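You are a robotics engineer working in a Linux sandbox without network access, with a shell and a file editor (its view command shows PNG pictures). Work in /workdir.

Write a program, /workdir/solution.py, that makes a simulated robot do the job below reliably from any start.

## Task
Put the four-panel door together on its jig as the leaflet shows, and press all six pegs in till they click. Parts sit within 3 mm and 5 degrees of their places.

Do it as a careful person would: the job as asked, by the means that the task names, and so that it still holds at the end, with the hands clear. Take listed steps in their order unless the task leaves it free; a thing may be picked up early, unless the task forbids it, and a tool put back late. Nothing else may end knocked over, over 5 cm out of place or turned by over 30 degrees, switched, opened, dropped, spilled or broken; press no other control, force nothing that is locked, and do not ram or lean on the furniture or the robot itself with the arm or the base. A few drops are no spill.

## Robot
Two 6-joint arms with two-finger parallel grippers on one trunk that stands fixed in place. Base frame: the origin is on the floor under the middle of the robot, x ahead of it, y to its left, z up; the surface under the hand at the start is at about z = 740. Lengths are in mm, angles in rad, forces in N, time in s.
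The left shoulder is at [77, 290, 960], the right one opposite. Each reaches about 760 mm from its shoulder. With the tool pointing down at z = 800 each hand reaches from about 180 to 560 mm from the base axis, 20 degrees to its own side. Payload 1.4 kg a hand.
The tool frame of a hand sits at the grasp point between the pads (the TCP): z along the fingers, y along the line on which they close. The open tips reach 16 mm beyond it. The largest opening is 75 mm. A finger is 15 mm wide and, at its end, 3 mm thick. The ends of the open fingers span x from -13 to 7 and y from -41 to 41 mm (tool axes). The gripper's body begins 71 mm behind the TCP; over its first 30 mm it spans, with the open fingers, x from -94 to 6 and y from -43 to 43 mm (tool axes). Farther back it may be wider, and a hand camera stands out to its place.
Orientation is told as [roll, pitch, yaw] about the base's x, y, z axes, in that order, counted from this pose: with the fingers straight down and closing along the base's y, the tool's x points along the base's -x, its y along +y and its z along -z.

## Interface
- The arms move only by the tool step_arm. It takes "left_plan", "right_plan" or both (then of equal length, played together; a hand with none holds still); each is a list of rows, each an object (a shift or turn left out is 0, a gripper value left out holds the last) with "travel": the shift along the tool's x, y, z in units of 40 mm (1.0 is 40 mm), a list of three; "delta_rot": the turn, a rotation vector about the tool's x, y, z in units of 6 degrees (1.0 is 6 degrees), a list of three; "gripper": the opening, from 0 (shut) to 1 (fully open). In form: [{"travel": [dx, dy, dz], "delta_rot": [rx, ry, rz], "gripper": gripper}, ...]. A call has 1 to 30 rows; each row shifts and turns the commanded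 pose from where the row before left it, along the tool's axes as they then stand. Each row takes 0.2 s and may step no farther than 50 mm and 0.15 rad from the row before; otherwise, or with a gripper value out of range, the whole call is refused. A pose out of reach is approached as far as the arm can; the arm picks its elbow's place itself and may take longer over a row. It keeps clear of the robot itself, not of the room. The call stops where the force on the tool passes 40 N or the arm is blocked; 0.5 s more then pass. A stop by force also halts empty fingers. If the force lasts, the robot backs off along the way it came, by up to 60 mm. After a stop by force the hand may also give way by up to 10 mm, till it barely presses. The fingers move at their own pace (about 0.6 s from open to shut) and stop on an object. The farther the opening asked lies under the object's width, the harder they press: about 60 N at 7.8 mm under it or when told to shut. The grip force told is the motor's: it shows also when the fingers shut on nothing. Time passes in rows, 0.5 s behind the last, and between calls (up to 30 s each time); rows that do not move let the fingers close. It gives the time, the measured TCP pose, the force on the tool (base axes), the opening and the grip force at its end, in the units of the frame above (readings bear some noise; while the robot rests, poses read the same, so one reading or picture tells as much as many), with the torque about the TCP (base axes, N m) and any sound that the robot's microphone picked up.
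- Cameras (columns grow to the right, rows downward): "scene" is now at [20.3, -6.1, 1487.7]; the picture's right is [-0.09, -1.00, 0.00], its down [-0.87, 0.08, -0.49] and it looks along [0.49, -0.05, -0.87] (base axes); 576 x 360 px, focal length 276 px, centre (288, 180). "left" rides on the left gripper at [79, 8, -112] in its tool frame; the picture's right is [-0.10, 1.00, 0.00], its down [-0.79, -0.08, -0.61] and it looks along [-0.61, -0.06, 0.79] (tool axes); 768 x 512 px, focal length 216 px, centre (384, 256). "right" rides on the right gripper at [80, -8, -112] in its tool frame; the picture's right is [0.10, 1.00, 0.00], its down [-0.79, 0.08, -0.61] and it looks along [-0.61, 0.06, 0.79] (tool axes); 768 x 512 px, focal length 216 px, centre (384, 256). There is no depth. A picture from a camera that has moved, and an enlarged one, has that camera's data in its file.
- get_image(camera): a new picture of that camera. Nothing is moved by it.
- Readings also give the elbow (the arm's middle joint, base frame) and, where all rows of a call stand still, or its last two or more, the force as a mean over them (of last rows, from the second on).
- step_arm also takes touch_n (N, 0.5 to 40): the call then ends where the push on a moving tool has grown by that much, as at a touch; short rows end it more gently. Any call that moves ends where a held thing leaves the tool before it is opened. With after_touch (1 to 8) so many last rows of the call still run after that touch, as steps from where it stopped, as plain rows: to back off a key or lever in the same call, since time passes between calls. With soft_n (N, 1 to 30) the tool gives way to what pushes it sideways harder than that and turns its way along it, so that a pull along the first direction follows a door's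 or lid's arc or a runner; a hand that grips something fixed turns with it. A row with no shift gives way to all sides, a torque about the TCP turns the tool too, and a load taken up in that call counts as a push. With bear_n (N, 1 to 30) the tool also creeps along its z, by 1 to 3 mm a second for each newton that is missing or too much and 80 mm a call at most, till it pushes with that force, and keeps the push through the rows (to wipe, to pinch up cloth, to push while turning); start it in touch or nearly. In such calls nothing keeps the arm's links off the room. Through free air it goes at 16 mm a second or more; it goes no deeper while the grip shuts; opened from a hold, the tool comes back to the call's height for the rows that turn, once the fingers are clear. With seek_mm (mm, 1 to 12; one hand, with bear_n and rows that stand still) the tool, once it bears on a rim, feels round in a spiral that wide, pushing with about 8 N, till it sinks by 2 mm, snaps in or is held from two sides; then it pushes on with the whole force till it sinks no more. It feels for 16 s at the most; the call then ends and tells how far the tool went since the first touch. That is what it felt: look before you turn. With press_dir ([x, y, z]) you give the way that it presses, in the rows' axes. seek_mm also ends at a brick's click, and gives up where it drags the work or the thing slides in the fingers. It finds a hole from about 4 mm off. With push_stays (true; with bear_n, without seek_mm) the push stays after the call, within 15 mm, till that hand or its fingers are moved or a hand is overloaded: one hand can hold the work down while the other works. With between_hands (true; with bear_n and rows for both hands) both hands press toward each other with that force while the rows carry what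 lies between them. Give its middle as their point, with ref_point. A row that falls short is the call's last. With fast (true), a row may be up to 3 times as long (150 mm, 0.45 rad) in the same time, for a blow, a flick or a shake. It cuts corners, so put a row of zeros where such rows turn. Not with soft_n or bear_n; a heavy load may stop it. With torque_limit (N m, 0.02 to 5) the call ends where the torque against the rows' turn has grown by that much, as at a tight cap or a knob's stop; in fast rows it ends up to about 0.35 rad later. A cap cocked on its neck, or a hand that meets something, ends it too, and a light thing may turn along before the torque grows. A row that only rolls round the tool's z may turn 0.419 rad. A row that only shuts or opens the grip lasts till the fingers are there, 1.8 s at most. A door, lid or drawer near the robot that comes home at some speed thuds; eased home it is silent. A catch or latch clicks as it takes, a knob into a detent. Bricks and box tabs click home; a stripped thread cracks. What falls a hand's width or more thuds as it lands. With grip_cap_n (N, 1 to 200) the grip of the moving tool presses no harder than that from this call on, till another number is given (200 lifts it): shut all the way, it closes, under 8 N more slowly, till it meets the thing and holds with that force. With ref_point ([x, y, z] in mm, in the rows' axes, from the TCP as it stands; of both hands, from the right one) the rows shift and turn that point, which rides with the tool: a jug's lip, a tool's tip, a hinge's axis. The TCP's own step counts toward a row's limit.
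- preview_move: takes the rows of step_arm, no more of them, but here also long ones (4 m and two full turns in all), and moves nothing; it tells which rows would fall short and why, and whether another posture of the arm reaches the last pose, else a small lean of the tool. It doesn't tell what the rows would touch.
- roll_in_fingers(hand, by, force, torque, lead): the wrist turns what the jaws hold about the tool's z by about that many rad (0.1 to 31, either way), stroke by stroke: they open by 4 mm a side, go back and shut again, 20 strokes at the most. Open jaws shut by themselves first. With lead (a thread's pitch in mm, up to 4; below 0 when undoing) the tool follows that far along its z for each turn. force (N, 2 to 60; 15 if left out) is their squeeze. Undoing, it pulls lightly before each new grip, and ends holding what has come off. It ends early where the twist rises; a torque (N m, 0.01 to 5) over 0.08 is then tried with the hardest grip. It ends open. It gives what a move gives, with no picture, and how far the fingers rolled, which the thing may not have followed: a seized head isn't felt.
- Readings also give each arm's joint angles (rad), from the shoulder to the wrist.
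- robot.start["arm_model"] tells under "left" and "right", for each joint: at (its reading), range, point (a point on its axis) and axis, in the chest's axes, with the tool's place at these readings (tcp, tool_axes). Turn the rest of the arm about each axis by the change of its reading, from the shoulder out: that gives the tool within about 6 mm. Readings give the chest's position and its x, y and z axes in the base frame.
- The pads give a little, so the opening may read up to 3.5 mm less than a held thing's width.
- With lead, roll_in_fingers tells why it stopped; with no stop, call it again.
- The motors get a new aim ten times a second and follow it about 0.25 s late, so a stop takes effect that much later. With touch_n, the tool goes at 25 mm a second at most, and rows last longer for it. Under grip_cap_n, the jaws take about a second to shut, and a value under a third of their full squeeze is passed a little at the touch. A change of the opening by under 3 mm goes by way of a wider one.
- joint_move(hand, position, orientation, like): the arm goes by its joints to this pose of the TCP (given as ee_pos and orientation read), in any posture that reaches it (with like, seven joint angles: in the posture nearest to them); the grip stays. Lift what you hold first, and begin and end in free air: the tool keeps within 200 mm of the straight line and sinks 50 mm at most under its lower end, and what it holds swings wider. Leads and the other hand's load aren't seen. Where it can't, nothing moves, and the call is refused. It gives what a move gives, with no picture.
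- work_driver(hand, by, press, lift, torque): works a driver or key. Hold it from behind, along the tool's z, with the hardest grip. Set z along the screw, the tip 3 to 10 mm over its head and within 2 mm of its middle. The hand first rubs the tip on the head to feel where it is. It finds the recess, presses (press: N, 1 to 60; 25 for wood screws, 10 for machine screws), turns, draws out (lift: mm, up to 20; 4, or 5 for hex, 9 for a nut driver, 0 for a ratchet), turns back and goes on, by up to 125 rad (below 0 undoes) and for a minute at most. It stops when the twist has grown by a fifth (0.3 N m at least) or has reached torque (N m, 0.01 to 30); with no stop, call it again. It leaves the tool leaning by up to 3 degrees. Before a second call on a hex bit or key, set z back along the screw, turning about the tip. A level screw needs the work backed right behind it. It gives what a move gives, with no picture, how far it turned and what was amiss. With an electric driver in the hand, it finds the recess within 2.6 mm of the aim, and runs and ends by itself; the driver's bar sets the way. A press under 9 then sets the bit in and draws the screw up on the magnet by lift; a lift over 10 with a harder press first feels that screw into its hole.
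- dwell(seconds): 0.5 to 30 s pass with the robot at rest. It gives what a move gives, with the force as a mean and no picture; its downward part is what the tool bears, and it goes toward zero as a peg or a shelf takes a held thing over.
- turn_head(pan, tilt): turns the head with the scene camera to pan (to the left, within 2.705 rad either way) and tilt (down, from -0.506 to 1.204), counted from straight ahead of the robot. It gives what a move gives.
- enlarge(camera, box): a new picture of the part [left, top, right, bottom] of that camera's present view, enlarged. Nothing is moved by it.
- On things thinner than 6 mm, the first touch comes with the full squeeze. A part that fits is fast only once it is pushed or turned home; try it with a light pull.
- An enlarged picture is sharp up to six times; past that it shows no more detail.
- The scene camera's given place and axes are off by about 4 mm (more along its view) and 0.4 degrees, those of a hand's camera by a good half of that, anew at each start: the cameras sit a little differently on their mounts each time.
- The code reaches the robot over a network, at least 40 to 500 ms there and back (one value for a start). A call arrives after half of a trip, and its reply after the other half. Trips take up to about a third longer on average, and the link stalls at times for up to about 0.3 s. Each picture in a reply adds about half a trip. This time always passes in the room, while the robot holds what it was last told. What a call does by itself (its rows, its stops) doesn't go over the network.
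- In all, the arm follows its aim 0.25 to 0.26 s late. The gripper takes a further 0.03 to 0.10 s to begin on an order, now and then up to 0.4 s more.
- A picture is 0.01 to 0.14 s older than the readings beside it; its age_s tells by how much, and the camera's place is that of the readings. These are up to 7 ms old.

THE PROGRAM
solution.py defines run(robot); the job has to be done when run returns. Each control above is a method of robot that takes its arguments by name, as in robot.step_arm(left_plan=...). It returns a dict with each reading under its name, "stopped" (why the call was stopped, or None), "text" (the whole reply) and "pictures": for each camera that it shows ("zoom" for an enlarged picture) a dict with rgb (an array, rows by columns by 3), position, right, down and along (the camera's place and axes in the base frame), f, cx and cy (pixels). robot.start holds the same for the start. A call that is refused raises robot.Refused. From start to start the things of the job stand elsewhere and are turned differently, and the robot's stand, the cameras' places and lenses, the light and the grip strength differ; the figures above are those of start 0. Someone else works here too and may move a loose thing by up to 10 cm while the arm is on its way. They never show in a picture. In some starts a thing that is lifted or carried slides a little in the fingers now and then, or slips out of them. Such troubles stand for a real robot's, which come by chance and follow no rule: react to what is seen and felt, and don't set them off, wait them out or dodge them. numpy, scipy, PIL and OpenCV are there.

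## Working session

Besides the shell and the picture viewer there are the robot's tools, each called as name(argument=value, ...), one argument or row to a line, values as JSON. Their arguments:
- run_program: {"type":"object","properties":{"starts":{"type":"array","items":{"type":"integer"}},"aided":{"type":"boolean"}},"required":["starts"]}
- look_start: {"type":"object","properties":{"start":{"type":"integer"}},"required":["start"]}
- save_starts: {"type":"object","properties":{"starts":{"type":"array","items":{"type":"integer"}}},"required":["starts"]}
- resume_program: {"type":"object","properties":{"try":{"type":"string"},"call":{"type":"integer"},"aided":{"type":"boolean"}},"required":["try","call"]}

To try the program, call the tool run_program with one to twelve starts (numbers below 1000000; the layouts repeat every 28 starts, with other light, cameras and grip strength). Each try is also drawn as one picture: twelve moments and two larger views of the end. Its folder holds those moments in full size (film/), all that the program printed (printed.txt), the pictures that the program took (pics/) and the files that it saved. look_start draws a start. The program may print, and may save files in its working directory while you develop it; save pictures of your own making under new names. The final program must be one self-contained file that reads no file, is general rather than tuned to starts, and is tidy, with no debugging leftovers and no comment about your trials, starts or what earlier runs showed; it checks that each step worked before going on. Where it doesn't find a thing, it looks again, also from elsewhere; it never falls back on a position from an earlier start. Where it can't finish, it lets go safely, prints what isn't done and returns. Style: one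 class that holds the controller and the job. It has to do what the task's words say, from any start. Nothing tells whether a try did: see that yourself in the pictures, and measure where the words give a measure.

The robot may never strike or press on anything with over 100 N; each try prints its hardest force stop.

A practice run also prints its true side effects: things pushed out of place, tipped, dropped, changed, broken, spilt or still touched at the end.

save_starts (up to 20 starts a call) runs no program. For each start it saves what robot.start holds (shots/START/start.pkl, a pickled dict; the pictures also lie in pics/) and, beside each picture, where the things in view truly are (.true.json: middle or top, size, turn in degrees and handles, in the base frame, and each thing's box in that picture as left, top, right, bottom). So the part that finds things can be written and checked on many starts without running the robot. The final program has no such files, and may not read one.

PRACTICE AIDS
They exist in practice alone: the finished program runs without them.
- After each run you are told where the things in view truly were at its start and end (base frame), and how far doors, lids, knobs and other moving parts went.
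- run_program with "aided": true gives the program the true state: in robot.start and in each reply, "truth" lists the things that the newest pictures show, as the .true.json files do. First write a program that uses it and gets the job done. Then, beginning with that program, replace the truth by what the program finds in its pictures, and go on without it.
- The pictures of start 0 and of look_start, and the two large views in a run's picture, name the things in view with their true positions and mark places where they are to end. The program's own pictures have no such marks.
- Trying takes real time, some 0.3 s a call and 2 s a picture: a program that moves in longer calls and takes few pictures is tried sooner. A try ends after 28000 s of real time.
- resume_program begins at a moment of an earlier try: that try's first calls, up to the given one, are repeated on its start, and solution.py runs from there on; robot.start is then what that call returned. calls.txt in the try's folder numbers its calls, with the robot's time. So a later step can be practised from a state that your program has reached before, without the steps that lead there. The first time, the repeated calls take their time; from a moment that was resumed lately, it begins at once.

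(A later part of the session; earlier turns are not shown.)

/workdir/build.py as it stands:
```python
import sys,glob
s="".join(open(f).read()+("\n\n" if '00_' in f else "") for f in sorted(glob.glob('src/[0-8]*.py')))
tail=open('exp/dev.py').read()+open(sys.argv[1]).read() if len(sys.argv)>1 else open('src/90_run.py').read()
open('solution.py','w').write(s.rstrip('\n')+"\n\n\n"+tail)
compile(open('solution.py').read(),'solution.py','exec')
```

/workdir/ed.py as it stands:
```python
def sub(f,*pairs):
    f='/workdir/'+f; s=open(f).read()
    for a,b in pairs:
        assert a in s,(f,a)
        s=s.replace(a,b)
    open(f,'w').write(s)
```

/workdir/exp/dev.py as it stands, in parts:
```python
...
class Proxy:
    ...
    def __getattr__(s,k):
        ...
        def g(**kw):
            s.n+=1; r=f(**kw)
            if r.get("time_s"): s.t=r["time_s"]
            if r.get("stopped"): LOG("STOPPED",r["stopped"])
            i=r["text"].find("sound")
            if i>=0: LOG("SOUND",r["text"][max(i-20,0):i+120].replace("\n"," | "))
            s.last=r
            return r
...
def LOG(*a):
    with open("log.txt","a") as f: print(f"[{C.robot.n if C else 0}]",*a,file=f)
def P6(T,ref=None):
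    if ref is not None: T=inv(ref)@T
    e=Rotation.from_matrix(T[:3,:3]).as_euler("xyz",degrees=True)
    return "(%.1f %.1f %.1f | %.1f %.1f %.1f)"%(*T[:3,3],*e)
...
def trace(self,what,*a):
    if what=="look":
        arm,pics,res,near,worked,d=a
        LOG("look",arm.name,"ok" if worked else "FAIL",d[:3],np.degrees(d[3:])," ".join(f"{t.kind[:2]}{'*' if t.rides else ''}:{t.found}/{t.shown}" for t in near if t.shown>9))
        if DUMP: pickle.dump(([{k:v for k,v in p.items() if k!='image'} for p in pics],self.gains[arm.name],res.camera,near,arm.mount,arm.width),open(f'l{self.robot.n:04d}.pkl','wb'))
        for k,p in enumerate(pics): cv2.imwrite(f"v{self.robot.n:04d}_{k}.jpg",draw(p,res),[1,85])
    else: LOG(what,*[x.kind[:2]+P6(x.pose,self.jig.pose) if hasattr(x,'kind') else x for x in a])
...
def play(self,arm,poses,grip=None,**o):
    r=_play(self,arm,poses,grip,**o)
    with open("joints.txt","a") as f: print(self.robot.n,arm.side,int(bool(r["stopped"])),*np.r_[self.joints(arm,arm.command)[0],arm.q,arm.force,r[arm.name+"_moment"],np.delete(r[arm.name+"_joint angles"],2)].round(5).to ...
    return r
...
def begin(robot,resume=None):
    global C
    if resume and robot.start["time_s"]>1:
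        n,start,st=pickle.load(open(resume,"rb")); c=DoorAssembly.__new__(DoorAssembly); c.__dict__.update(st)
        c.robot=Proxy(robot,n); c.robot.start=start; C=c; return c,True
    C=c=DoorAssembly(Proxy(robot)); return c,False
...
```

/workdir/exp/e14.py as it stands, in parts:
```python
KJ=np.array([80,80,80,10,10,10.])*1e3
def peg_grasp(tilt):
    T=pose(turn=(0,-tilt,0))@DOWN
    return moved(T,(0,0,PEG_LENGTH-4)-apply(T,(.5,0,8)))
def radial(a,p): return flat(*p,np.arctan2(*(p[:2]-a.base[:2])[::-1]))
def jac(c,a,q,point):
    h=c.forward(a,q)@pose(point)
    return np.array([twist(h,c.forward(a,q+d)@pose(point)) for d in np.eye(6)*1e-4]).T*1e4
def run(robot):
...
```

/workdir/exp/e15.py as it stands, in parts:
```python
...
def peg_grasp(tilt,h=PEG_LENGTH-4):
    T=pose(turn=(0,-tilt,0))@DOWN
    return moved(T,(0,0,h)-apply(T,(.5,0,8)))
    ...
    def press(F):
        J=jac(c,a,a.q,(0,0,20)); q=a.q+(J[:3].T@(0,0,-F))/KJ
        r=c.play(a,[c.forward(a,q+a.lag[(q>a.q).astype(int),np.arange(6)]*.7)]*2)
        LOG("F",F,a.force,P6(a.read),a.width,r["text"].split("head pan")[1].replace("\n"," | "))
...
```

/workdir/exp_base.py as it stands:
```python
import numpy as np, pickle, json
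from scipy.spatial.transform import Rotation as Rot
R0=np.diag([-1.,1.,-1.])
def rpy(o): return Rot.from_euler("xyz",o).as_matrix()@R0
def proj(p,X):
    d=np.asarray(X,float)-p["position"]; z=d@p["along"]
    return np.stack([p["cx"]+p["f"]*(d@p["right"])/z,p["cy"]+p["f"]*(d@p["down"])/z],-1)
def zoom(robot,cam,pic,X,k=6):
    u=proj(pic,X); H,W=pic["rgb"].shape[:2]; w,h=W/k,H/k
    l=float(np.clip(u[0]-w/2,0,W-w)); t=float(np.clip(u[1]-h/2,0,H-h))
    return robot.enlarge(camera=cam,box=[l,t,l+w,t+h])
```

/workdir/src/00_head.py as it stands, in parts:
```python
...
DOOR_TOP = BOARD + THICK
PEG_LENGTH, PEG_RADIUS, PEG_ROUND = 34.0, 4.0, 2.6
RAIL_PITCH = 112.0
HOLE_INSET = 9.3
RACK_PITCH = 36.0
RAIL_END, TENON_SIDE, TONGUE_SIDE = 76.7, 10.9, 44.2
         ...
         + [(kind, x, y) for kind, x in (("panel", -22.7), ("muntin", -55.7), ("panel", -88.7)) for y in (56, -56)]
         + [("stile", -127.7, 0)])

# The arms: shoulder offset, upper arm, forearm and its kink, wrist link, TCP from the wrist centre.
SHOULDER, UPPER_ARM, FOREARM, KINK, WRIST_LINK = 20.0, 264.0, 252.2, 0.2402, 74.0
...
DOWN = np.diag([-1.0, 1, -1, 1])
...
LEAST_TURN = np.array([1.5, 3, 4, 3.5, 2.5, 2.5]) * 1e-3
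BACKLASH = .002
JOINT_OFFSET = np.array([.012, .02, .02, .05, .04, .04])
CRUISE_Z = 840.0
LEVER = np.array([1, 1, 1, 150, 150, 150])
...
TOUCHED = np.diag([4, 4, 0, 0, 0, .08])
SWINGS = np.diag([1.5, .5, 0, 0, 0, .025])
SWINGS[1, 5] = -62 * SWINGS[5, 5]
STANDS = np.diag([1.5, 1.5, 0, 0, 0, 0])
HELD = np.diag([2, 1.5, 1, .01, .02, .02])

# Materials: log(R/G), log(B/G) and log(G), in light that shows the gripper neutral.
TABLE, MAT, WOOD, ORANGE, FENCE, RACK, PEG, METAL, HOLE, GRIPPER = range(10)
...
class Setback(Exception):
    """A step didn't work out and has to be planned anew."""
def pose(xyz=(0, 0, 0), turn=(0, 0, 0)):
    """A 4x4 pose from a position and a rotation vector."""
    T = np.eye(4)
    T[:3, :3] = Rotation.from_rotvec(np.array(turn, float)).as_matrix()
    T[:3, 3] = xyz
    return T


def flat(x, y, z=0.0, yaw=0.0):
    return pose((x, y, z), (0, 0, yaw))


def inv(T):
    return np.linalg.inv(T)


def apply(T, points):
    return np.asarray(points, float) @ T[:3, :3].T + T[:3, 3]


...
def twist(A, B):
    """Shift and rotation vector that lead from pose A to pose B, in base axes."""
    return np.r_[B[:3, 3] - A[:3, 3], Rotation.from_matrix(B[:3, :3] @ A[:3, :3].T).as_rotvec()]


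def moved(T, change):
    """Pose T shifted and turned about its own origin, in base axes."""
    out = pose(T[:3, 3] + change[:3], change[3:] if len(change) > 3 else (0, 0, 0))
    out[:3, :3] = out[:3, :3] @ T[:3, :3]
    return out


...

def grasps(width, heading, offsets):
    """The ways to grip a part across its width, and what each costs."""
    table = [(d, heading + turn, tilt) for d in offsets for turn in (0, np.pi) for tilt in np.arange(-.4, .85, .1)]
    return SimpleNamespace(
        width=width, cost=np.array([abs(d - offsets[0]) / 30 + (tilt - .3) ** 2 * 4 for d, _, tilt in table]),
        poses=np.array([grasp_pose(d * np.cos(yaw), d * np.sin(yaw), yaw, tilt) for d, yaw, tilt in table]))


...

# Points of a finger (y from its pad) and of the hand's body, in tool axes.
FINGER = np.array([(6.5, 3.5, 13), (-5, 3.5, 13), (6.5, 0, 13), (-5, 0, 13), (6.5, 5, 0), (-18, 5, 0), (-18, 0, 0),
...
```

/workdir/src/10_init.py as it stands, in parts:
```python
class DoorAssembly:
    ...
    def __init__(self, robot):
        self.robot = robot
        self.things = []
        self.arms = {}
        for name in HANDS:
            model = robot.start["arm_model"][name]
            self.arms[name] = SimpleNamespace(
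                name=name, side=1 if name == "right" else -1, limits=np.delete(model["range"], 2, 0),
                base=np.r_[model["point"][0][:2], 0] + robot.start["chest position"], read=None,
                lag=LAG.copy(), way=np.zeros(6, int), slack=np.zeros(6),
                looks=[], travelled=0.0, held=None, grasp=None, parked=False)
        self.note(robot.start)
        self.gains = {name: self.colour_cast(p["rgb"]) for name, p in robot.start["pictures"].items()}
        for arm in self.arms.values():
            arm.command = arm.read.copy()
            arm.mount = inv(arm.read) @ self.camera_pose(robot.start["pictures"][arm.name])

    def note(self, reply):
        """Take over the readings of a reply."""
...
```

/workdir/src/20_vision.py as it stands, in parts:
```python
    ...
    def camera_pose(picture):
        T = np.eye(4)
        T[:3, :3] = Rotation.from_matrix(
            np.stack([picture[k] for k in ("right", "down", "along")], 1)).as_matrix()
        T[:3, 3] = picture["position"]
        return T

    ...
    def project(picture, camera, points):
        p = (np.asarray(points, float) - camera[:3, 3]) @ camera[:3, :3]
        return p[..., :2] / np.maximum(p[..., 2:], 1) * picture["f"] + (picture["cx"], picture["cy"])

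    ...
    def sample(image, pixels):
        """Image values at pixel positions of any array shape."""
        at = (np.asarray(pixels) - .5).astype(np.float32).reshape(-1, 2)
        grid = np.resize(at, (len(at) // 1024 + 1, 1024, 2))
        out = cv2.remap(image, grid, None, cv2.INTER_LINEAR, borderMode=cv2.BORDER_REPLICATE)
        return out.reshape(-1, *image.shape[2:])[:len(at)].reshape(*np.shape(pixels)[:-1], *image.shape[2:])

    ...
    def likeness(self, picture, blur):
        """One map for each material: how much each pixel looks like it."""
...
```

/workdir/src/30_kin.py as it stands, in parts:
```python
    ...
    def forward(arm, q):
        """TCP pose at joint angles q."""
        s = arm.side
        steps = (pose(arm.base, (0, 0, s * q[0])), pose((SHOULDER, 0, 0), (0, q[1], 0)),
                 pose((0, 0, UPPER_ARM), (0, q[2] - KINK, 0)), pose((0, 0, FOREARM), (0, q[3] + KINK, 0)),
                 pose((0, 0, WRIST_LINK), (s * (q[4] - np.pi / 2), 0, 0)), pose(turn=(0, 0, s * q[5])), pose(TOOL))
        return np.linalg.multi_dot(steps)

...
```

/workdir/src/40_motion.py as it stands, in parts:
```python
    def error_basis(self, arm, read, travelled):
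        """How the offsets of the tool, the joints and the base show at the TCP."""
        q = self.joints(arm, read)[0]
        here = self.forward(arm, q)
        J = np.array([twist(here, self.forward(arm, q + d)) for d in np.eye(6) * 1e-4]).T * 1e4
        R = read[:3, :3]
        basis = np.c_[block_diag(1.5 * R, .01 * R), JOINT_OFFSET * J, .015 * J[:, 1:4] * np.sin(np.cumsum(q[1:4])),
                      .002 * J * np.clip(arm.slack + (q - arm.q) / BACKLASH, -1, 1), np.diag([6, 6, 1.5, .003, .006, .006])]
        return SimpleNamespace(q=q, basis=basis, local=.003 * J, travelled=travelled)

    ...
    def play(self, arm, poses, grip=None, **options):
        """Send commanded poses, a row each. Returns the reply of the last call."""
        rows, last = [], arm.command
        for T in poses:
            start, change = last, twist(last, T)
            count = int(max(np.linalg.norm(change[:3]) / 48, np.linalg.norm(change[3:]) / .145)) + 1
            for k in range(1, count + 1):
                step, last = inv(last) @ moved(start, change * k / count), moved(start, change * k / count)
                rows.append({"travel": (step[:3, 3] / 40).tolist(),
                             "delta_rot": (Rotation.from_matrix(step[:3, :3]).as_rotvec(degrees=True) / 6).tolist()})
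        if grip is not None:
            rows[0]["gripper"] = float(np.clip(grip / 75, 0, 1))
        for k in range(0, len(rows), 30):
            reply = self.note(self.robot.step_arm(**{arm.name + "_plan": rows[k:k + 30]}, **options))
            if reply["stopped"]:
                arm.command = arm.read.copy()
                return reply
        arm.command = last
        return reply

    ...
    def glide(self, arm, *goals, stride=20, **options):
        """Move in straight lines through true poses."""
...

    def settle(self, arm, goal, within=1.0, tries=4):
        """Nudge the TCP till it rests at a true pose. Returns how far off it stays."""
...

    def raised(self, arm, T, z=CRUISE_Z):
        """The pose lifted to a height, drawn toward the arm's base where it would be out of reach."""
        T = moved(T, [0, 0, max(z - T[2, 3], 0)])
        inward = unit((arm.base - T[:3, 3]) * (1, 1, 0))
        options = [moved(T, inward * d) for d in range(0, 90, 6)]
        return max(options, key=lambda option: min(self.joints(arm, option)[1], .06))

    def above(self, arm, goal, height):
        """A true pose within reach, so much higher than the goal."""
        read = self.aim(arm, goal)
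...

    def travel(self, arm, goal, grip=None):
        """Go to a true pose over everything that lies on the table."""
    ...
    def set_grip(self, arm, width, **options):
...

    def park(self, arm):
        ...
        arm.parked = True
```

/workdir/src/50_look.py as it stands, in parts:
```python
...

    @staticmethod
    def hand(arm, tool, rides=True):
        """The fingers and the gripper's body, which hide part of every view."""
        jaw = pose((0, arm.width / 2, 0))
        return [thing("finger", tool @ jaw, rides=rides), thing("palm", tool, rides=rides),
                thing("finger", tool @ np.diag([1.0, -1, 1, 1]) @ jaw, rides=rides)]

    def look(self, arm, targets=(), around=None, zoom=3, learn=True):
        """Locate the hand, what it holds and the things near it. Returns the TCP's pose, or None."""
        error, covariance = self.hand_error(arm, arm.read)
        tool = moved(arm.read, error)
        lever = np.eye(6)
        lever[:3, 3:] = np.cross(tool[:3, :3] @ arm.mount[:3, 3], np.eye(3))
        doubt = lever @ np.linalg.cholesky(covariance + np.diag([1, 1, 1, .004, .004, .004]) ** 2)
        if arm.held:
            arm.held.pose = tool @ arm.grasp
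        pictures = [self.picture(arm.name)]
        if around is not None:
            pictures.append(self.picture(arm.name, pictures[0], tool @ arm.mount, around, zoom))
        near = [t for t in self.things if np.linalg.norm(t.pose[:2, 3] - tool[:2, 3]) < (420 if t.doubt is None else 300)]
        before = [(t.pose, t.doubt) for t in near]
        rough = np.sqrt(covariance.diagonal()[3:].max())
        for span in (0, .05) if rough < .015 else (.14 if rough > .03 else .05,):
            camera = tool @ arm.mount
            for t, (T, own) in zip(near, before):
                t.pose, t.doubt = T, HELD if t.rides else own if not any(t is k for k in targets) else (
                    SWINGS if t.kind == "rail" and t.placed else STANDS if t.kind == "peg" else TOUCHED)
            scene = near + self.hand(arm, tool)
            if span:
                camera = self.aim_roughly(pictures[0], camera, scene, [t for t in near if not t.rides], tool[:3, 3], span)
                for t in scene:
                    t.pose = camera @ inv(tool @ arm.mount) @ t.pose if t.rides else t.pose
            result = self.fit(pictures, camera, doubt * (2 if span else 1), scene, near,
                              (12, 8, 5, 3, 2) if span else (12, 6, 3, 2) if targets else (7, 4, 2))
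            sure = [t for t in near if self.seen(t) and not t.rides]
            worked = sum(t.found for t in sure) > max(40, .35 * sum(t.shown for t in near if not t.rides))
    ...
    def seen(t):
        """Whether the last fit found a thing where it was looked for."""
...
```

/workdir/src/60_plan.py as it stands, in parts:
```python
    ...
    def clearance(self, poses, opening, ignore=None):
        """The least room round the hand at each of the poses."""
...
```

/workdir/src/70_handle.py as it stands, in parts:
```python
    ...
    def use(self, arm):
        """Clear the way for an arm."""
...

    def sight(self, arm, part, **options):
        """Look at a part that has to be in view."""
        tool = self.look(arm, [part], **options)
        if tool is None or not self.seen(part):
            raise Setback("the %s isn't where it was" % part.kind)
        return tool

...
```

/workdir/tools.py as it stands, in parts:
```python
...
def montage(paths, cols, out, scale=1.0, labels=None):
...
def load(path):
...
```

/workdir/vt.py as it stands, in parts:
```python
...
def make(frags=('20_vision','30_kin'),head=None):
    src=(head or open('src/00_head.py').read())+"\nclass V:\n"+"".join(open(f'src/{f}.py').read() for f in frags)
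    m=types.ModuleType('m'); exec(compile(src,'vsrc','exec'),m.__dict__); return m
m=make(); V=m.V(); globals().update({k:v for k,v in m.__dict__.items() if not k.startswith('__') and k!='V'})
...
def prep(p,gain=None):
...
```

View /workdir/tmp/m.png

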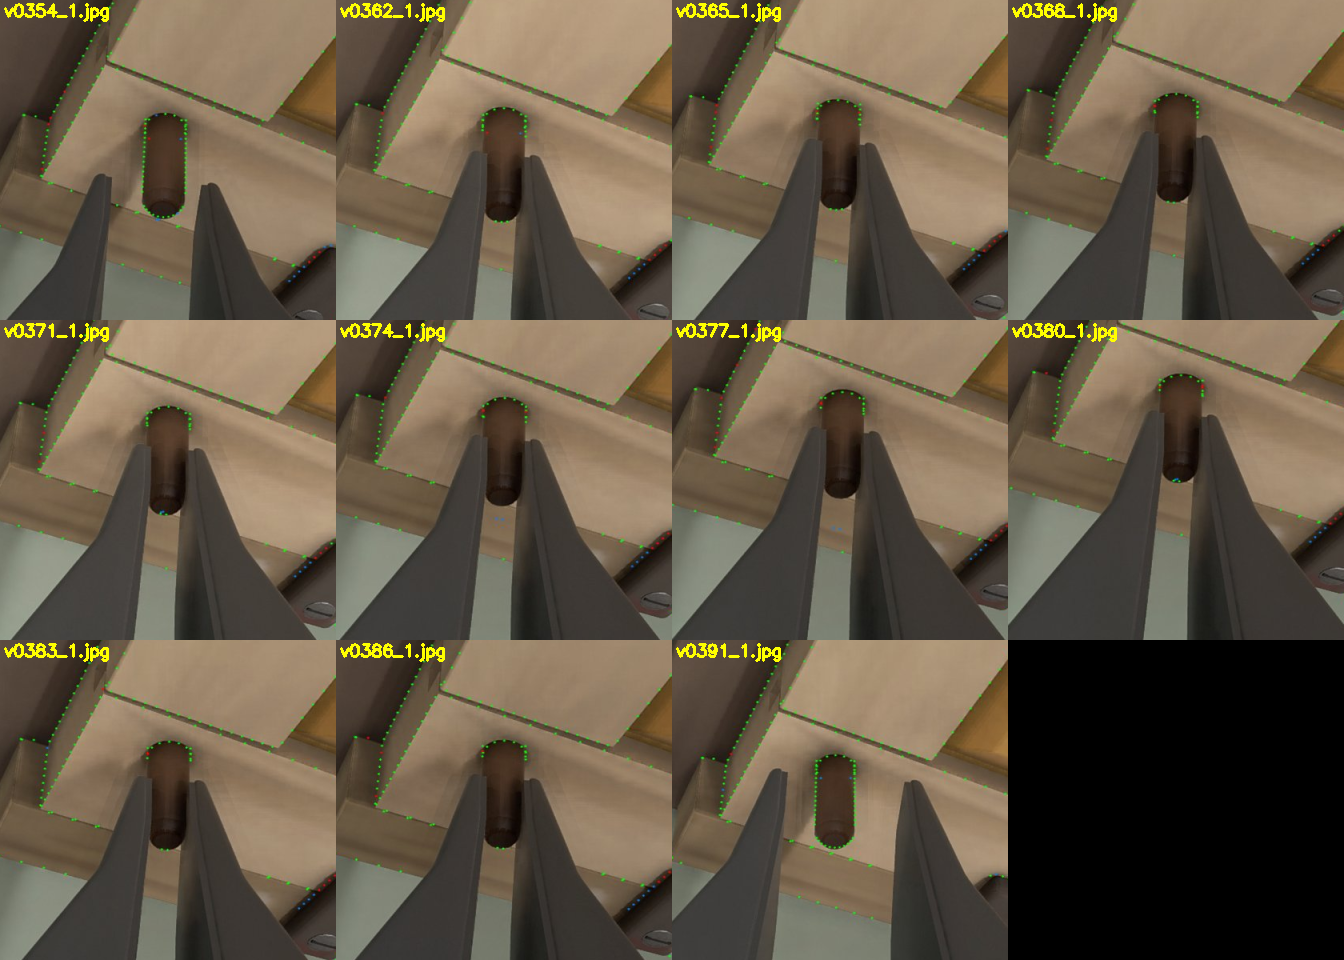

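```bash
cd /workdir
python3 - <<'E'
from ed import sub
sub('exp/dev.py',('''i=r["text"].find("sound")
            if i>=0: LOG("SOUND",r["text"][max(i-20,0):i+120].replace("\\n"," | "))''','''i=r["text"].find("heard")
            if i>=0: LOG("SOUND",r["text"][i:i+120].replace("\\n"," | "),r.get("heard"))'''))
sub('src/00_head.py',('HOLE_INSET = 9.3\n','HOLE_INSET, HOLE_DEPTH = 9.3, 14.0\n'),
 ('''         + [("stile", -127.7, 0)])
''','''         + [("stile", -127.7, 0)])
HOLES = [("peg", x, y) for x in (HOLE_INSET, -111.4 - HOLE_INSET) for y in (RAIL_PITCH, 0, -RAIL_PITCH)]
'''),
 ('BACKLASH = .002\n','BACKLASH = .002\nSTIFFNESS = np.array([80, 80, 80, 10, 10, 10]) * 1e3\n'),
 ('STANDS = np.diag([1.5, 1.5, 0, 0, 0, 0])\n','STANDS = np.diag([1.5, 1.5, 0, 0, 0, 0])\nSINKS = np.diag([.5, .5, 4, 0, 0, 0])\nPINCHED = np.diag([.4, .6, 1.5, .01, .02, 0])\n'),
 ('''def grasps(width''','''def peg_grasp(tilt):
    """The TCP that holds an upright peg near its top, the fingers leaning toward its x."""
    T = pose(turn=(0, -tilt, 0)) @ DOWN
    return moved(T, (0, 0, PEG_LENGTH - 4) - apply(T, (.5, 0, 8)))


def grasps(width'''))
sub('src/10_init.py',('        self.things = []\n','        self.things = []\n        self.clicks = 0\n'),
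 ('''        return reply''','''        self.clicks += any(sound in reply["text"].partition("heard:")[2] for sound in ("snap", "click"))
        return reply'''))
sub('src/30_kin.py',('''    @staticmethod
    def joints(''','''    def jacobian(self, arm, q):
        here = self.forward(arm, q)
        return np.array([twist(here, self.forward(arm, q + d)) for d in np.eye(6) * 1e-4]).T * 1e4

    @staticmethod
    def joints('''))
sub('src/40_motion.py',('''        here = self.forward(arm, q)
        J = np.array([twist(here, self.forward(arm, q + d)) for d in np.eye(6) * 1e-4]).T * 1e4
        R = read[:3, :3]
''','''        J, R = self.jacobian(arm, q), read[:3, :3]
'''),
('''    def raised(self''','''    def press(self, arm, force):
        """Bear straight down with this force, by the joints' own springiness."""
        q = arm.q - force * self.jacobian(arm, arm.q)[2] / STIFFNESS
        self.play(arm, [self.forward(arm, q + .7 * arm.lag[(q > arm.q).astype(int), np.arange(6)])] * 2)

    def raised(self'''))
s=open('src/50_look.py').read()
a=s.index('                t.pose, t.doubt = T, HELD if'); b=s.index('            scene = near +')
s=s[:a]+'                t.pose, t.doubt = T, self.doubt_of(t) if any(t is k for k in targets) else None if t.rides else own\n'+s[b:]
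s=s.replace('''    def look(self''','''    @staticmethod
    def doubt_of(t):
        """How a thing that is looked for may have moved."""
        if t.kind == "peg":
            return PINCHED if t.rides else SINKS if t.placed else STANDS
        return HELD if t.rides else SWINGS if t.kind == "rail" and t.placed else TOUCHED

    def look(self''').replace('''            arm.held.pose = tool @ arm.grasp
''','''            arm.held.pose = tool @ arm.grasp
            targets = [*targets, arm.held] if arm.held.kind != "peg" else targets
''')
open('src/50_look.py','w').write(s)
E
cat > src/80_pegs.py <<'E'

    # ---------------------------------------------------------------- pegs

    def peg_stances(self, arm, point, peg):
        """For each tilt of the fingers, the least cost of holding the peg at a point, and the heading for it."""
        headings = np.arctan2(*(point - arm.base)[1::-1]) + np.arange(-1, 1.1, .25)
        poses = np.array([flat(*point, yaw) @ peg_grasp(tilt) for tilt in PEG_TILTS for yaw in headings])
        room = np.minimum(self.room(arm, poses), self.room(arm, flat(0, 0, 22) @ poses))
        gap = self.clearance(poses, 22, peg)
        cost = np.where((room > .04) & (gap > 1), .15 / np.clip(room, .01, .3) + 2 / np.clip(gap, 1, 6), np.inf)
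        cost = cost.reshape(len(PEG_TILTS), -1) + (headings - headings.mean()) ** 2
        return cost.min(1), headings[cost.argmin(1)]

    def peg_route(self, mouth):
        """The best arm, peg and grasp for a hole, with the headings at the peg and at the hole."""
        routes = []
        for arm in self.arms.values():
            there, leave = self.peg_stances(arm, mouth - (0, 0, HOLE_DEPTH), None)
            for peg in self.loose("peg"):
                here, take = self.peg_stances(arm, peg.pose[:3, 3], peg)
                cost = here + there + 4 * (PEG_TILTS - .25) ** 2 + .2 * arm.parked - arm.side * peg.pose[0, 3] / 1000
                k = cost.argmin()
                routes.append((cost[k], arm, peg, peg_grasp(PEG_TILTS[k]), take[k], leave[k]))
        if not routes or not np.isfinite(min(r[0] for r in routes)):
            raise Setback("no peg can be brought to the hole")
        return min(routes, key=lambda r: r[0])[1:]

    def pick_peg(self, arm, peg, grasp, heading):
        def goal():
            return flat(*peg.pose[:3, 3], heading) @ grasp

        self.use(arm)
        self.travel(arm, self.above(arm, goal(), 50), grip=22)
        self.sight(arm, peg)
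        self.glide(arm, self.above(arm, goal(), 18))
        self.sight(arm, peg, around=apply(peg.pose, (0, 0, 22)))
        self.glide(arm, goal(), stride=6)
        self.settle(arm, goal(), 1.5, 3)
        self.set_grip(arm, 0, grip_cap_n=45)
        tool = self.look(arm)
        if tool is None or not 4 < arm.width < 9:
            raise Setback("the fingers missed the peg")
        arm.held, peg.rides, arm.grasp = peg, True, inv(tool) @ flat(*peg.pose[:3, 3], heading)
        self.trace("peg grasp", inv(arm.grasp)[:3, 3] - grasp[:3, 3], arm.width)
        self.glide(arm, self.above(arm, tool, 22), stride=4, free=False)

    def set_peg(self, slot):
        """Bring a peg to a hole, feel it in and press it till it clicks."""
        mouth = apply(self.jig.pose, (*slot[1:], DOOR_TOP))
        arm, peg, grasp, take, leave = self.peg_route(mouth)
        self.trace("peg route", arm.name, peg.pose[:3, 3], grasp[:3, 2], take, leave)
        self.pick_peg(arm, peg, grasp, take)

        def goal(x, y, z):
            return flat(*mouth, leave) @ flat(x, y, z) @ inv(arm.grasp)

        self.travel(arm, goal(0, 0, 20))
        self.sight(arm, peg, around=mouth + (0, 0, 22), zoom=4)
        self.trace("peg grasp", inv(arm.grasp)[:3, 3] - grasp[:3, 3], arm.width)
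        clicks = self.clicks
        for x, y in ((0, 0), (0, 0), (2.5, 0), (-2.5, 0), (0, 2), (0, -2), (5, 0), (-5, 0)):
            self.glide(arm, goal(x, y, 5), stride=5, free=False)
            self.look(arm, around=mouth)
            self.settle(arm, goal(x, y, 4), 1, 2)
            self.glide(arm, goal(x, y, -HOLE_DEPTH), stride=2.5, free=False)
            self.look(arm, learn=False)
            self.trace("peg at", x, y, peg.pose[:3, 3] - mouth, arm.force)
            if peg.pose[2, 3] < mouth[2] - 3.5:
                break
        else:
            raise Setback("the peg doesn't find its hole")
        for force in (8, 12, 16, 20, 24):
            if self.clicks == clicks:
                self.press(arm, force)
                self.trace("pressed", force, arm.force)
        self.play(arm, [arm.read])
        self.set_grip(arm, 18)
        peg.pose, peg.rides, peg.placed, arm.held = flat(*mouth - (0, 0, HOLE_DEPTH)), False, True, None
        self.glide(arm, self.above(arm, self.tool(arm), 25), stride=6, free=False)
        self.look(arm, [peg], around=mouth + (0, 0, 10), zoom=4)
        self.trace("peg left", self.clicks - clicks, peg.pose[:3, 3] - mouth)
E
python3 - <<'E'
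from ed import sub
sub('src/00_head.py',('''# Points of a finger''','''PEG_TILTS = np.arange(.1, .9, .05)

# Points of a finger'''))
sub('src/70_handle.py',('''    def sight(self''','''    def loose(self, kind):
        return [t for t in self.things if t.kind == kind and not t.placed]

    def sight(self'''))
E
cat > exp/e16.py <<'E'
def run(robot):
    c,res=begin(robot,"/workdir/runs/024_start22/cp_11.pkl"); c.clicks=0
    for h in HOLES:
        LOG("=====",h); c.set_peg(h)
    for a in c.arms.values(): c.park(a)
DUMP=False
E
sed -n 62,112p src/50_look.py; python3 build.py exp/e16.py
```

```text
                thing("finger", tool @ np.diag([1.0, -1, 1, 1]) @ jaw, rides=rides)]

    @staticmethod
    def doubt_of(t):
        """How a thing that is looked for may have moved."""
        if t.kind == "peg":
            return PINCHED if t.rides else SINKS if t.placed else STANDS
        return HELD if t.rides else SWINGS if t.kind == "rail" and t.placed else TOUCHED

    def look(self, arm, targets=(), around=None, zoom=3, learn=True):
        """Locate the hand, what it holds and the things near it. Returns the TCP's pose, or None."""
        error, covariance = self.hand_error(arm, arm.read)
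        tool = moved(arm.read, error)
        lever = np.eye(6)
        lever[:3, 3:] = np.cross(tool[:3, :3] @ arm.mount[:3, 3], np.eye(3))
        doubt = lever @ np.linalg.cholesky(covariance + np.diag([1, 1, 1, .004, .004, .004]) ** 2)
        if arm.held:
            arm.held.pose = tool @ arm.grasp
            targets = [*targets, arm.held] if arm.held.kind != "peg" else targets
        pictures = [self.picture(arm.name)]
        if around is not None:
            pictures.append(self.picture(arm.name, pictures[0], tool @ arm.mount, around, zoom))
        near = [t for t in self.things if np.linalg.norm(t.pose[:2, 3] - tool[:2, 3]) < (420 if t.doubt is None else 300)]
        before = [(t.pose, t.doubt) for t in near]
        rough = np.sqrt(covariance.diagonal()[3:].max())
        for span in (0, .05) if rough < .015 else (.14 if rough > .03 else .05,):
            camera = tool @ arm.mount
            for t, (T, own) in zip(near, before):
                t.pose, t.doubt = T, self.doubt_of(t) if any(t is k for k in targets) else None if t.rides else own
            scene = near + self.hand(arm, tool)
            if span:
                camera = self.aim_roughly(pictures[0], camera, scene, [t for t in near if not t.rides], tool[:3, 3], span)
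                for t in scene:
                    t.pose = camera @ inv(tool @ arm.mount) @ t.pose if t.rides else t.pose
            result = self.fit(pictures, camera, doubt * (2 if span else 1), scene, near,
                              (12, 8, 5, 3, 2) if span else (12, 6, 3, 2) if targets else (7, 4, 2))
            sure = [t for t in near if self.seen(t) and not t.rides]
            worked = sum(t.found for t in sure) > max(40, .35 * sum(t.shown for t in near if not t.rides))
            if worked and all(self.seen(t) or t.shown < 20 for t in targets):
                break
        self.trace("look", arm, pictures, result, near, worked, twist(tool, result.camera @ inv(arm.mount)))
        for t, (T, own) in zip(near, before):
            wanted = t.rides or any(t is k for k in targets)
            wanted |= not t.placed and np.linalg.norm(T[:2, 3] - tool[:2, 3]) < 170
            t.pose, t.doubt = t.pose if worked and wanted and self.seen(t) else T, own
        if not worked:
            return None
        tool = result.camera @ inv(arm.mount)
        if arm.held and self.seen(arm.held):
            arm.grasp = inv(tool) @ arm.held.pose
        if learn:
```

```bash
cd /workdir && python3 - <<'E'
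from ed import sub
sub('src/50_look.py',('''            targets = [*targets, arm.held] if arm.held.kind != "peg" else targets
''',''),
('''                t.pose, t.doubt = T, self.doubt_of(t) if any(t is k for k in targets) else None if t.rides else own
''','''                sought = any(t is k for k in targets) or t.rides and t.kind != "peg"
                t.pose, t.doubt = T, self.doubt_of(t) if sought else None if t.rides else own
'''),
('''        if arm.held and self.seen(arm.held):
            arm.grasp = inv(tool) @ arm.held.pose
''','''        if arm.held:
            arm.grasp = inv(tool) @ arm.held.pose if self.seen(arm.held) else arm.grasp
            arm.held.pose = tool @ arm.grasp
'''))
E
python3 build.py exp/e16.py
```

```text
(no output)
```

resume_program(
  try="024_start22",
  call=319,
)

```text
start 22: the program ran to its end; ended at 1041 s after 189 calls; force stops 0; side effects: none; picture: runs/028_start22/film.png
truly, at the start (base frame, mm): end rail middle [535.0, 273.0, 749.0], turned 88.0 degrees; lock rail middle [502.0, 481.0, 749.0], turned 62.0 degrees; end rail middle [444.0, 364.0, 749.0], turned -86.0 degrees; short muntin middle [295.0, -58.0, 749.0], turned -30.0 degrees; raised panel middle [326.0, -279.0, 749.0], turned 10.0 degrees; raised panel middle [581.0, -527.0, 749.0], turned 102.0 degrees; short muntin middle [591.0, -282.0, 749.0], turned -67.0 degrees; raised panel middle [444.0, -329.0, 749.0], turned 156.0 degrees; raised panel middle [569.0, -401.0, 749.0], turned -2.0 degrees; loose door stile middle [476.0, 204.0, 749.0], turned -174.0 degrees; walnut peg middle [406.0, -194.0, 761.0], turned -90.0 degrees; walnut peg middle [442.0, -194.0, 761.0], turned -90.0 degrees; walnut peg middle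 [478.0, -194.0, 761.0], turned -90.0 degrees; walnut peg middle [514.0, -194.0, 761.0], turned -90.0 degrees; walnut peg middle [550.0, -194.0, 761.0], turned -90.0 degrees; door jig middle [497.0, 0.0, 756.0], turned -90.0 degrees
truly, at the end (base frame, mm): end rail middle [500.0, -113.0, 758.0], turned 91.0 degrees; lock rail middle [500.0, -1.0, 758.0], turned 91.0 degrees; end rail middle [500.0, 111.0, 758.0], turned -89.0 degrees; short muntin middle [501.0, 55.0, 758.0], turned -90.0 degrees; raised panel middle [534.0, -56.0, 758.0], turned 90.0 degrees; raised panel middle [468.0, -57.0, 758.0], turned -89.0 degrees; short muntin middle [501.0, -57.0, 758.0], turned 90.0 degrees; raised panel middle [533.0, 56.0, 758.0], turned -90.0 degrees; raised panel middle [468.0, 55.0, 758.0], turned 91.0 degrees; loose door stile middle [427.0, -2.0, 758.0], turned -90.0 degrees; walnut peg middle [565.0, 112.0, 769.0], turned -57.0 degrees; walnut peg middle [434.0, -114.0, 769.0], turned -79.0 degrees; walnut peg middle [434.0, -2.0, 769.0], turned -66.0 degrees; walnut peg middle [434.0, 110.0, 769.0], turned -56.0 degrees; walnut peg middle [565.0, -112.0, 769.0], turned -81.0 degrees; walnut peg middle [565.0, 0.0, 769.0], turned -72.0 degrees
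```

```bash
cd /workdir && grep -v " look " runs/028_start22/log.txt | cut -c1-160
```

```text
[319] ===== ('peg', 9.3, 112.0)
[319] peg route left [ 405.7 -194.4  744. ] [ 0.6  0.  -0.8] -0.9604883065726706 -0.355477217106534
[327] peg grasp [-0.3 -0.7 -1.4] 6.7
[331] peg grasp [-0.4  0.2 -2. ] 6.7
[338] peg at 0 0 [  1.5  -0.2 -11.4] [ 0.2 -1.   0.1]
[339] SOUND heard: snap snap
[339] pressed 8 [ 3.  -2.1  3.9]
[344] peg left 1 [  0.2   0.1 -14.7]
[344] ===== ('peg', 9.3, 0)
[344] peg route right [ 588.5 -194.6  744. ] [ 0.6  0.  -0.8] 0.19674689690048425 0.534825153038484
[356] peg grasp [-0.8 -0.7 -3.3] 6.7
[360] peg grasp [-0.9 -0.2 -3.9] 6.7
[367] peg at 0 0 [ 0.4 -1.2 -0.8] [-4.1 -1.9  6.3]
[374] peg at 0 0 [ 1.7 -0.1  0.5] [-3.5 -1.7  7.2]
[381] peg at 2.5 0 [8.  4.9 1.3] [-3.9 -2.1  3.7]
[388] peg at -2.5 0 [ -0.5  -0.5 -12.6] [0.1 0.7 1.4]
[389] SOUND heard: snap snap
[389] pressed 8 [-2.4 -2.8  7.9]
[394] peg left 1 [  0.1   0.1 -14.5]
[394] ===== ('peg', 9.3, -112.0)
[394] peg route right [ 550.1 -194.5  744. ] [ 0.4  0.  -0.9] 0.21203314886246866 0.355477217106534
[405] peg grasp [-0.6  0.5 -1.5] 6.8
[409] peg grasp [-0.6  0.1 -1.7] 6.8
[416] peg at 0 0 [ -0.2   0.  -12.8] [ 0.8 -0.4  2.3]
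[417] SOUND heard: snap snap
[417] pressed 8 [-1.7 -0.1 10.4]
[422] peg left 1 [  0.1  -0.1 -14.5]
[422] ===== ('peg', -120.7, 112.0)
[422] peg route right [ 514.6 -193.6  744. ] [ 0.4  0.  -0.9] 0.22982670973723346 0.830522255237333
[432] peg grasp [ 0.4  0.1 -1. ] 6.5
[436] peg grasp [ 0.3  0.  -1.4] 6.4
[443] peg at 0 0 [ -0.3  -1.3 -12.7] [-0.9 -0.1  2.1]
[444] SOUND heard: snap snap
[444] pressed 8 [-0.9 -1.1  7.1]
[449] peg left 1 [  0.1  -0.1 -16.1]
[449] ===== ('peg', -120.7, 0)
[449] peg route right [ 478.  -194.1  744. ] [ 0.2  0.  -1. ] 0.2479896706332361 0.6729239422763691
[459] peg grasp [ 1.5  0.2 -0.7] 6.4
[463] peg grasp [ 1.6 -0.1 -1.2] 6.4
[470] peg at 0 0 [ -0.5  -1.7 -12.6] [-2.8 -2.2  2.9]
[471] SOUND heard: snap snap
[471] pressed 8 [-1.1 -0.9  7.5]
[476] peg left 1 [  0.1  -0.2 -16.8]
[476] ===== ('peg', -120.7, -112.0)
[476] peg route right [ 441.8 -194.1  744. ] [ 0.2  0.  -1. ] 0.2705791318307133 0.46322243895839815
[485] peg grasp [ 0.5 -0.2 -0.1] 6.2
[489] peg grasp [ 0.4 -0.  -0.7] 6.2
[496] peg at 0 0 [ -0.7  -1.4 -13.1] [-0.7 -0.8  0.8]
[497] pressed 8 [ 1.1  1.  10.6]
[498] pressed 12 [ 0.2  1.5 12.9]
[499] pressed 16 [ 2.2  0.  17.2]
[500] pressed 20 [ 0.8  0.3 21.9]
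[501] pressed 24 [-0.1  0.5 25.2]
[506] peg left 0 [  0.3  -0.4 -16.5]
```

View /workdir/runs/028_start22/film.png

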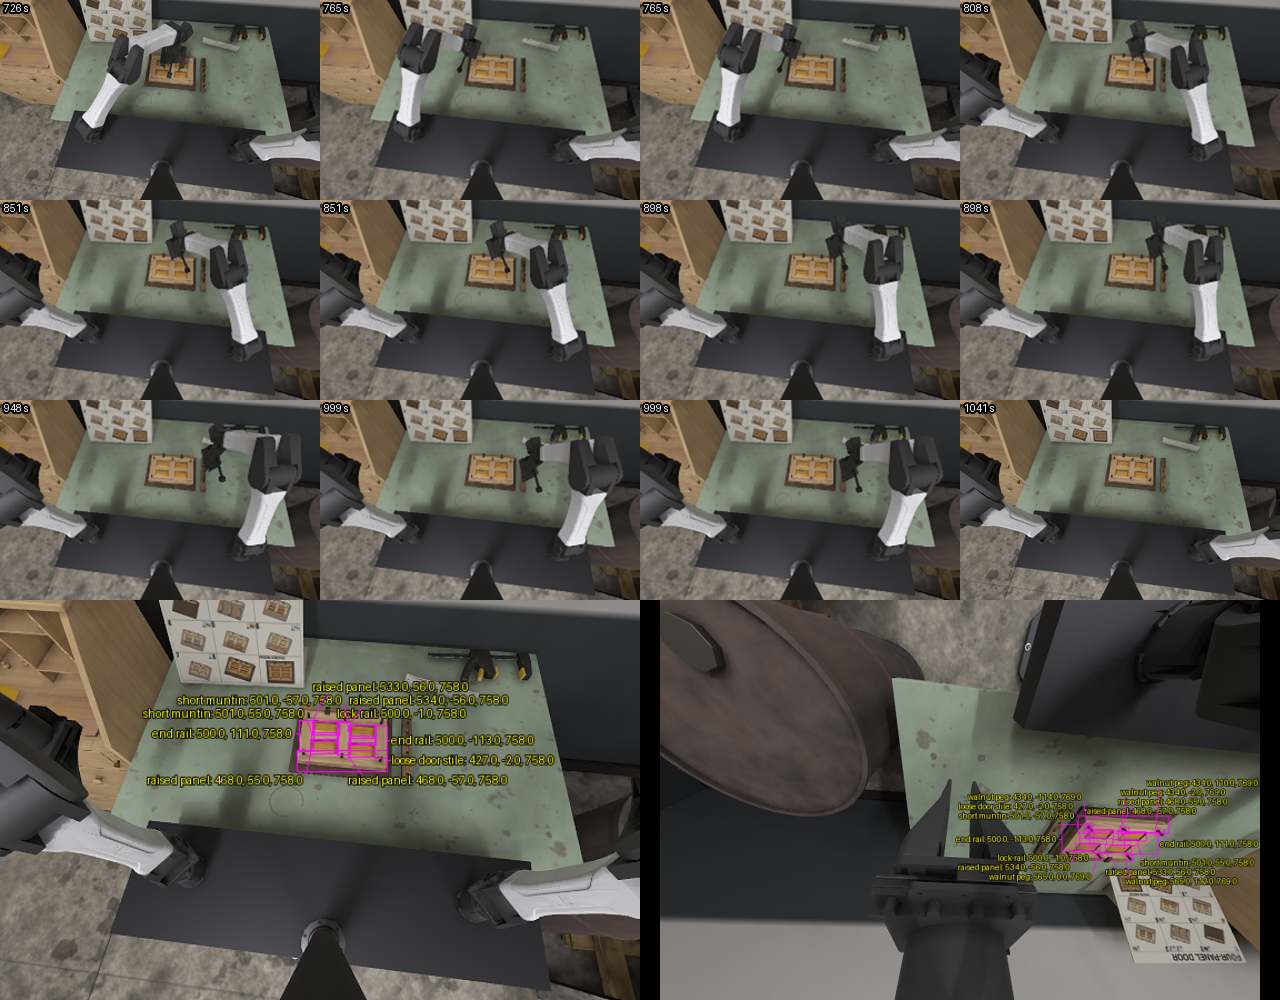

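```bash
cd /workdir && cat > exp/e17.py <<'E'
def run(robot):
    c,res=begin(robot,"/workdir/runs/024_start22/cp_11.pkl"); c.clicks=0; c.note(robot.start)
    a=c.arms["right"]
    row=[l.split() for l in open("/workdir/runs/028_start22/joints.txt") if l.startswith("502 ")][0]
    a.command=c.forward(a,np.array(row[3:9],float))
    def force(F):
        q=a.q+c.jacobian(a,a.q)[:3].T@np.array(F,float)/STIFFNESS
        c.play(a,[c.forward(a,q+.7*a.lag[(q>a.q).astype(int),np.arange(6)])]*2); LOG("F",F,a.force,P6(a.read),a.width)
    LOG(P6(a.read))
    for F in ((0,0,3),(0,0,3),(0,0,5),(0,0,-4),(0,0,-4),(0,0,-8),(0,0,-12),(0,4,-10),(0,6,-10),(4,4,-10),(6,0,-10),(0,0,-14),(0,0,3),(0,0,5)): force(F)
    c.play(a,[a.read]); c.set_grip(a,18); c.play(a,[moved(a.command,[0,0,40])])
DUMP=False
E
python3 build.py exp/e17.py; python3 - <<'E'
import sys; sys.path.insert(0,'/workdir')
from tools import *
i=cv2.imread('/workdir/runs/024_start22/v0319_0.jpg')
montage([i[90:230,180:400],i[70:210,400:620]],2,'/workdir/tmp/m.png',3.5)
E
```

```text
(no output)
```

resume_program(
  try="028_start22",
  call=502,
)

```text
start 22: the program ran to its end; ended at 1050 s after 17 calls; force stops 0; side effects: none; picture: runs/029_start22/film.png
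truly, at the start (base frame, mm): end rail middle [535.0, 273.0, 749.0], turned 88.0 degrees; lock rail middle [502.0, 481.0, 749.0], turned 62.0 degrees; end rail middle [444.0, 364.0, 749.0], turned -86.0 degrees; short muntin middle [295.0, -58.0, 749.0], turned -30.0 degrees; raised panel middle [326.0, -279.0, 749.0], turned 10.0 degrees; raised panel middle [581.0, -527.0, 749.0], turned 102.0 degrees; short muntin middle [591.0, -282.0, 749.0], turned -67.0 degrees; raised panel middle [444.0, -329.0, 749.0], turned 156.0 degrees; raised panel middle [569.0, -401.0, 749.0], turned -2.0 degrees; loose door stile middle [476.0, 204.0, 749.0], turned -174.0 degrees; walnut peg middle [406.0, -194.0, 761.0], turned -90.0 degrees; walnut peg middle [442.0, -194.0, 761.0], turned -90.0 degrees; walnut peg middle [478.0, -194.0, 761.0], turned -90.0 degrees; walnut peg middle [514.0, -194.0, 761.0], turned -90.0 degrees; walnut peg middle [550.0, -194.0, 761.0], turned -90.0 degrees; door jig middle [497.0, 0.0, 756.0], turned -90.0 degrees
truly, at the end (base frame, mm): end rail middle [500.0, -113.0, 758.0], turned 90.0 degrees; lock rail middle [500.0, -1.0, 758.0], turned 90.0 degrees; end rail middle [500.0, 112.0, 758.0], turned -90.0 degrees; short muntin middle [501.0, 55.0, 758.0], turned -90.0 degrees; raised panel middle [533.0, -56.0, 758.0], turned 90.0 degrees; raised panel middle [467.0, -57.0, 758.0], turned -90.0 degrees; short muntin middle [501.0, -57.0, 758.0], turned 90.0 degrees; raised panel middle [533.0, 56.0, 758.0], turned -90.0 degrees; raised panel middle [468.0, 55.0, 758.0], turned 90.0 degrees; loose door stile middle [428.0, -1.0, 758.0], turned -90.0 degrees; walnut peg middle [565.0, 112.0, 769.0], turned -57.0 degrees; walnut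 peg middle [435.0, -113.0, 769.0], turned -79.0 degrees; walnut peg middle [435.0, -1.0, 769.0], turned -66.0 degrees; walnut peg middle [441.0, 116.0, 784.0], turned -56.0 degrees; walnut peg middle [565.0, -112.0, 769.0], turned -82.0 degrees; walnut peg middle [565.0, 0.0, 769.0], turned -75.0 degrees
```

View /workdir/tmp/m.png

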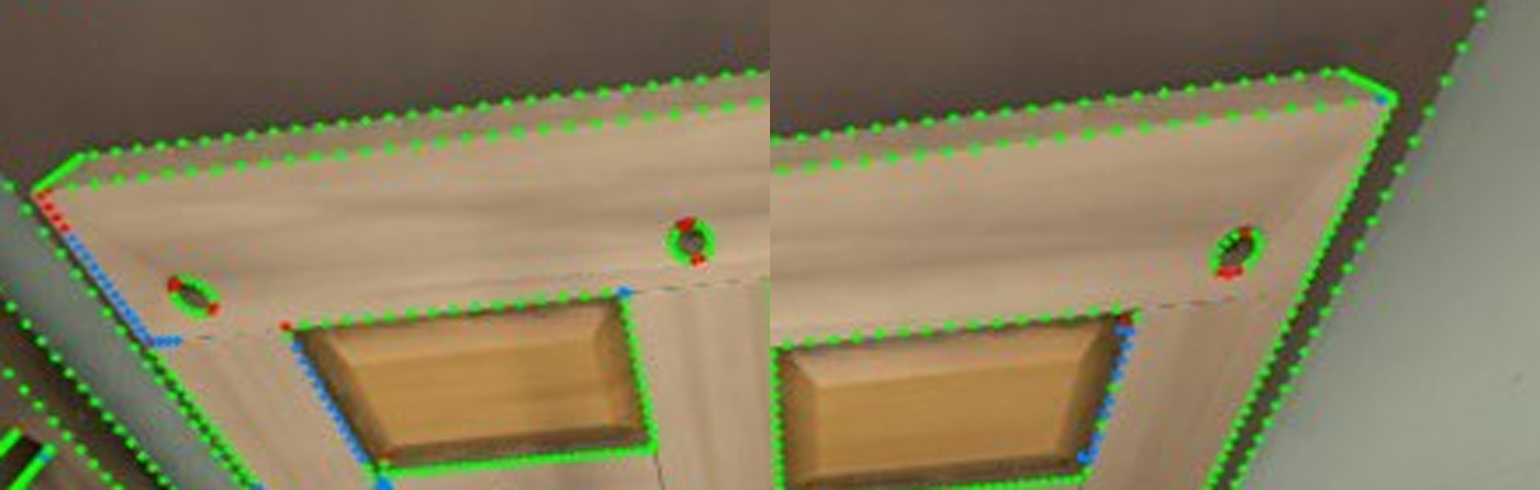

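```bash
cd /workdir && cut -c1-160 runs/029_start22/log.txt; cat runs/029_start22/printed.txt | head; sed -n '436,446p;494,504p' runs/029_start22/calls.txt | tr '\n' ';'; sed -n '436,446p;494,504p' runs/028_start22/calls.txt | tr '\n' ';'
```

```text
[319] (433.5 -114.5 788.8 | -179.1 13.5 -152.7)
[320] F (0, 0, 3) [-1.1 -0.1 -2.3] (435.9 -115.3 790.3 | -178.8 13.8 -152.9) 6.7
[321] F (0, 0, 3) [-0.9  0.  -1.8] (436.0 -115.5 790.4 | -178.8 13.8 -152.9) 6.7
[322] F (0, 0, 5) [-2.2 -0.4 -3.3] (436.2 -115.0 791.2 | -178.7 13.7 -152.8) 6.7
[323] F (0, 0, -4) [ 1.2 -0.2  3.2] (433.5 -115.6 788.3 | -179.0 13.2 -152.9) 6.7
[324] F (0, 0, -4) [-0.2  1.4  5.2] (433.4 -115.5 788.2 | -179.2 13.2 -153.0) 6.7
[325] F (0, 0, -8) [0.8 1.5 9. ] (432.9 -115.2 787.8 | -179.2 13.3 -153.0) 6.7
[326] F (0, 0, -12) [ 0.2 -0.2 13.2] (432.4 -115.5 787.2 | -179.3 13.2 -153.1) 6.7
[327] F (0, 4, -10) [-0.7 -3.7 13.4] (431.9 -111.9 787.6 | -179.6 13.4 -152.9) 6.7
[328] F (0, 6, -10) [-0.3 -5.  13.9] (432.0 -111.0 787.5 | -179.7 13.6 -153.0) 6.7
[329] F (4, 4, -10) [-3.7 -3.9 10.3] (434.5 -110.4 787.7 | -179.6 14.2 -153.0) 6.7
[330] F (6, 0, -10) [-4.6 -0.1 11.1] (436.4 -114.5 787.8 | -179.0 14.1 -153.2) 6.7
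[331] F (0, 0, -14) [ 0.5  0.2 14.4] (433.7 -113.6 786.9 | -179.5 13.7 -153.2) 6.7
[332] F (0, 0, 3) [-1.5  0.3 -1.4] (436.1 -113.8 789.1 | -179.4 14.1 -153.2) 6.7
[333] F (0, 0, 5) [-0.8  1.2 -1.9] (436.5 -114.0 790.6 | -179.4 14.1 -153.2) 6.7
436 924.1 s enlarge;437 926.9 s step_arm;438 927.5 s get_image;439 928.1 s enlarge;440 930.1 s step_arm;441 931.3 s step_arm;442 933.7 s step_arm;443 934.1 s get_image;444 936.3 s step_arm;445 937.6 s step_arm;446 939.0 s step_arm;494 1014.2 s step_arm;495 1016.6 s step_arm;496 1017.1 s get_image;497 1019.1 s step_arm;498 1020.6 s step_arm;499 1022.0 s step_arm;500 1023.4 s step_arm;501 1024.8 s step_arm;502 1026.2 s step_arm;503 1027.7 s step_arm;504 1029.1 s step_arm;436 924.7 s enlarge;437 927.4 s step_arm;438 928.0 s get_image;439 928.7 s enlarge;440 930.7 s step_arm;441 931.9 s step_arm;442 934.2 s step_arm;443 934.7 s get_image;444 936.9 s step_arm;445 938.2 s step_arm;446 939.6 s step_arm;494 1015.1 s step_arm;495 1017.5 s step_arm;496 1017.9 s get_image;497 1020.0 s step_arm;498 1021.5 s step_arm;499 1022.9 s step_arm;500 1024.3 s step_arm;501 1025.7 s step_arm;502 1027.0 s step_arm;503 1028.6 s step_arm;504 1030.6 s step_arm;
```

```bash
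cd /workdir
cat > t18.py <<'E'
from vt import *
ims=[]
for s in (0,5,11,14,19,27):
    p=prep(load(f'shots/{s}/pics/000_scene.png')); cam=V.camera_pose(p)
    xs,ys=np.arange(900,100,-2.5),np.arange(800,-800,-2.5)
    G=np.stack(np.broadcast_arrays(xs[:,None],ys[None],749.),-1)
    u=V.project(p,cam,G); im=V.sample(p['image'],u)
    L=V.likeness(dict(image=im),.5)
    a=np.clip(im[...,::-1]*1.3,0,255).astype(np.uint8)
    b=(255*np.stack([L[...,MAT]+L[...,RACK],L[...,WOOD],L[...,ORANGE]],-1)).clip(0,255).astype(np.uint8)
    b=np.maximum(b,(L[...,TABLE:TABLE+1]*70).astype(np.uint8))
    ims+=[a,b]
montage(ims,2,'tmp/m.png',1)
E
python3 t18.py
```

```text
(no output)
```

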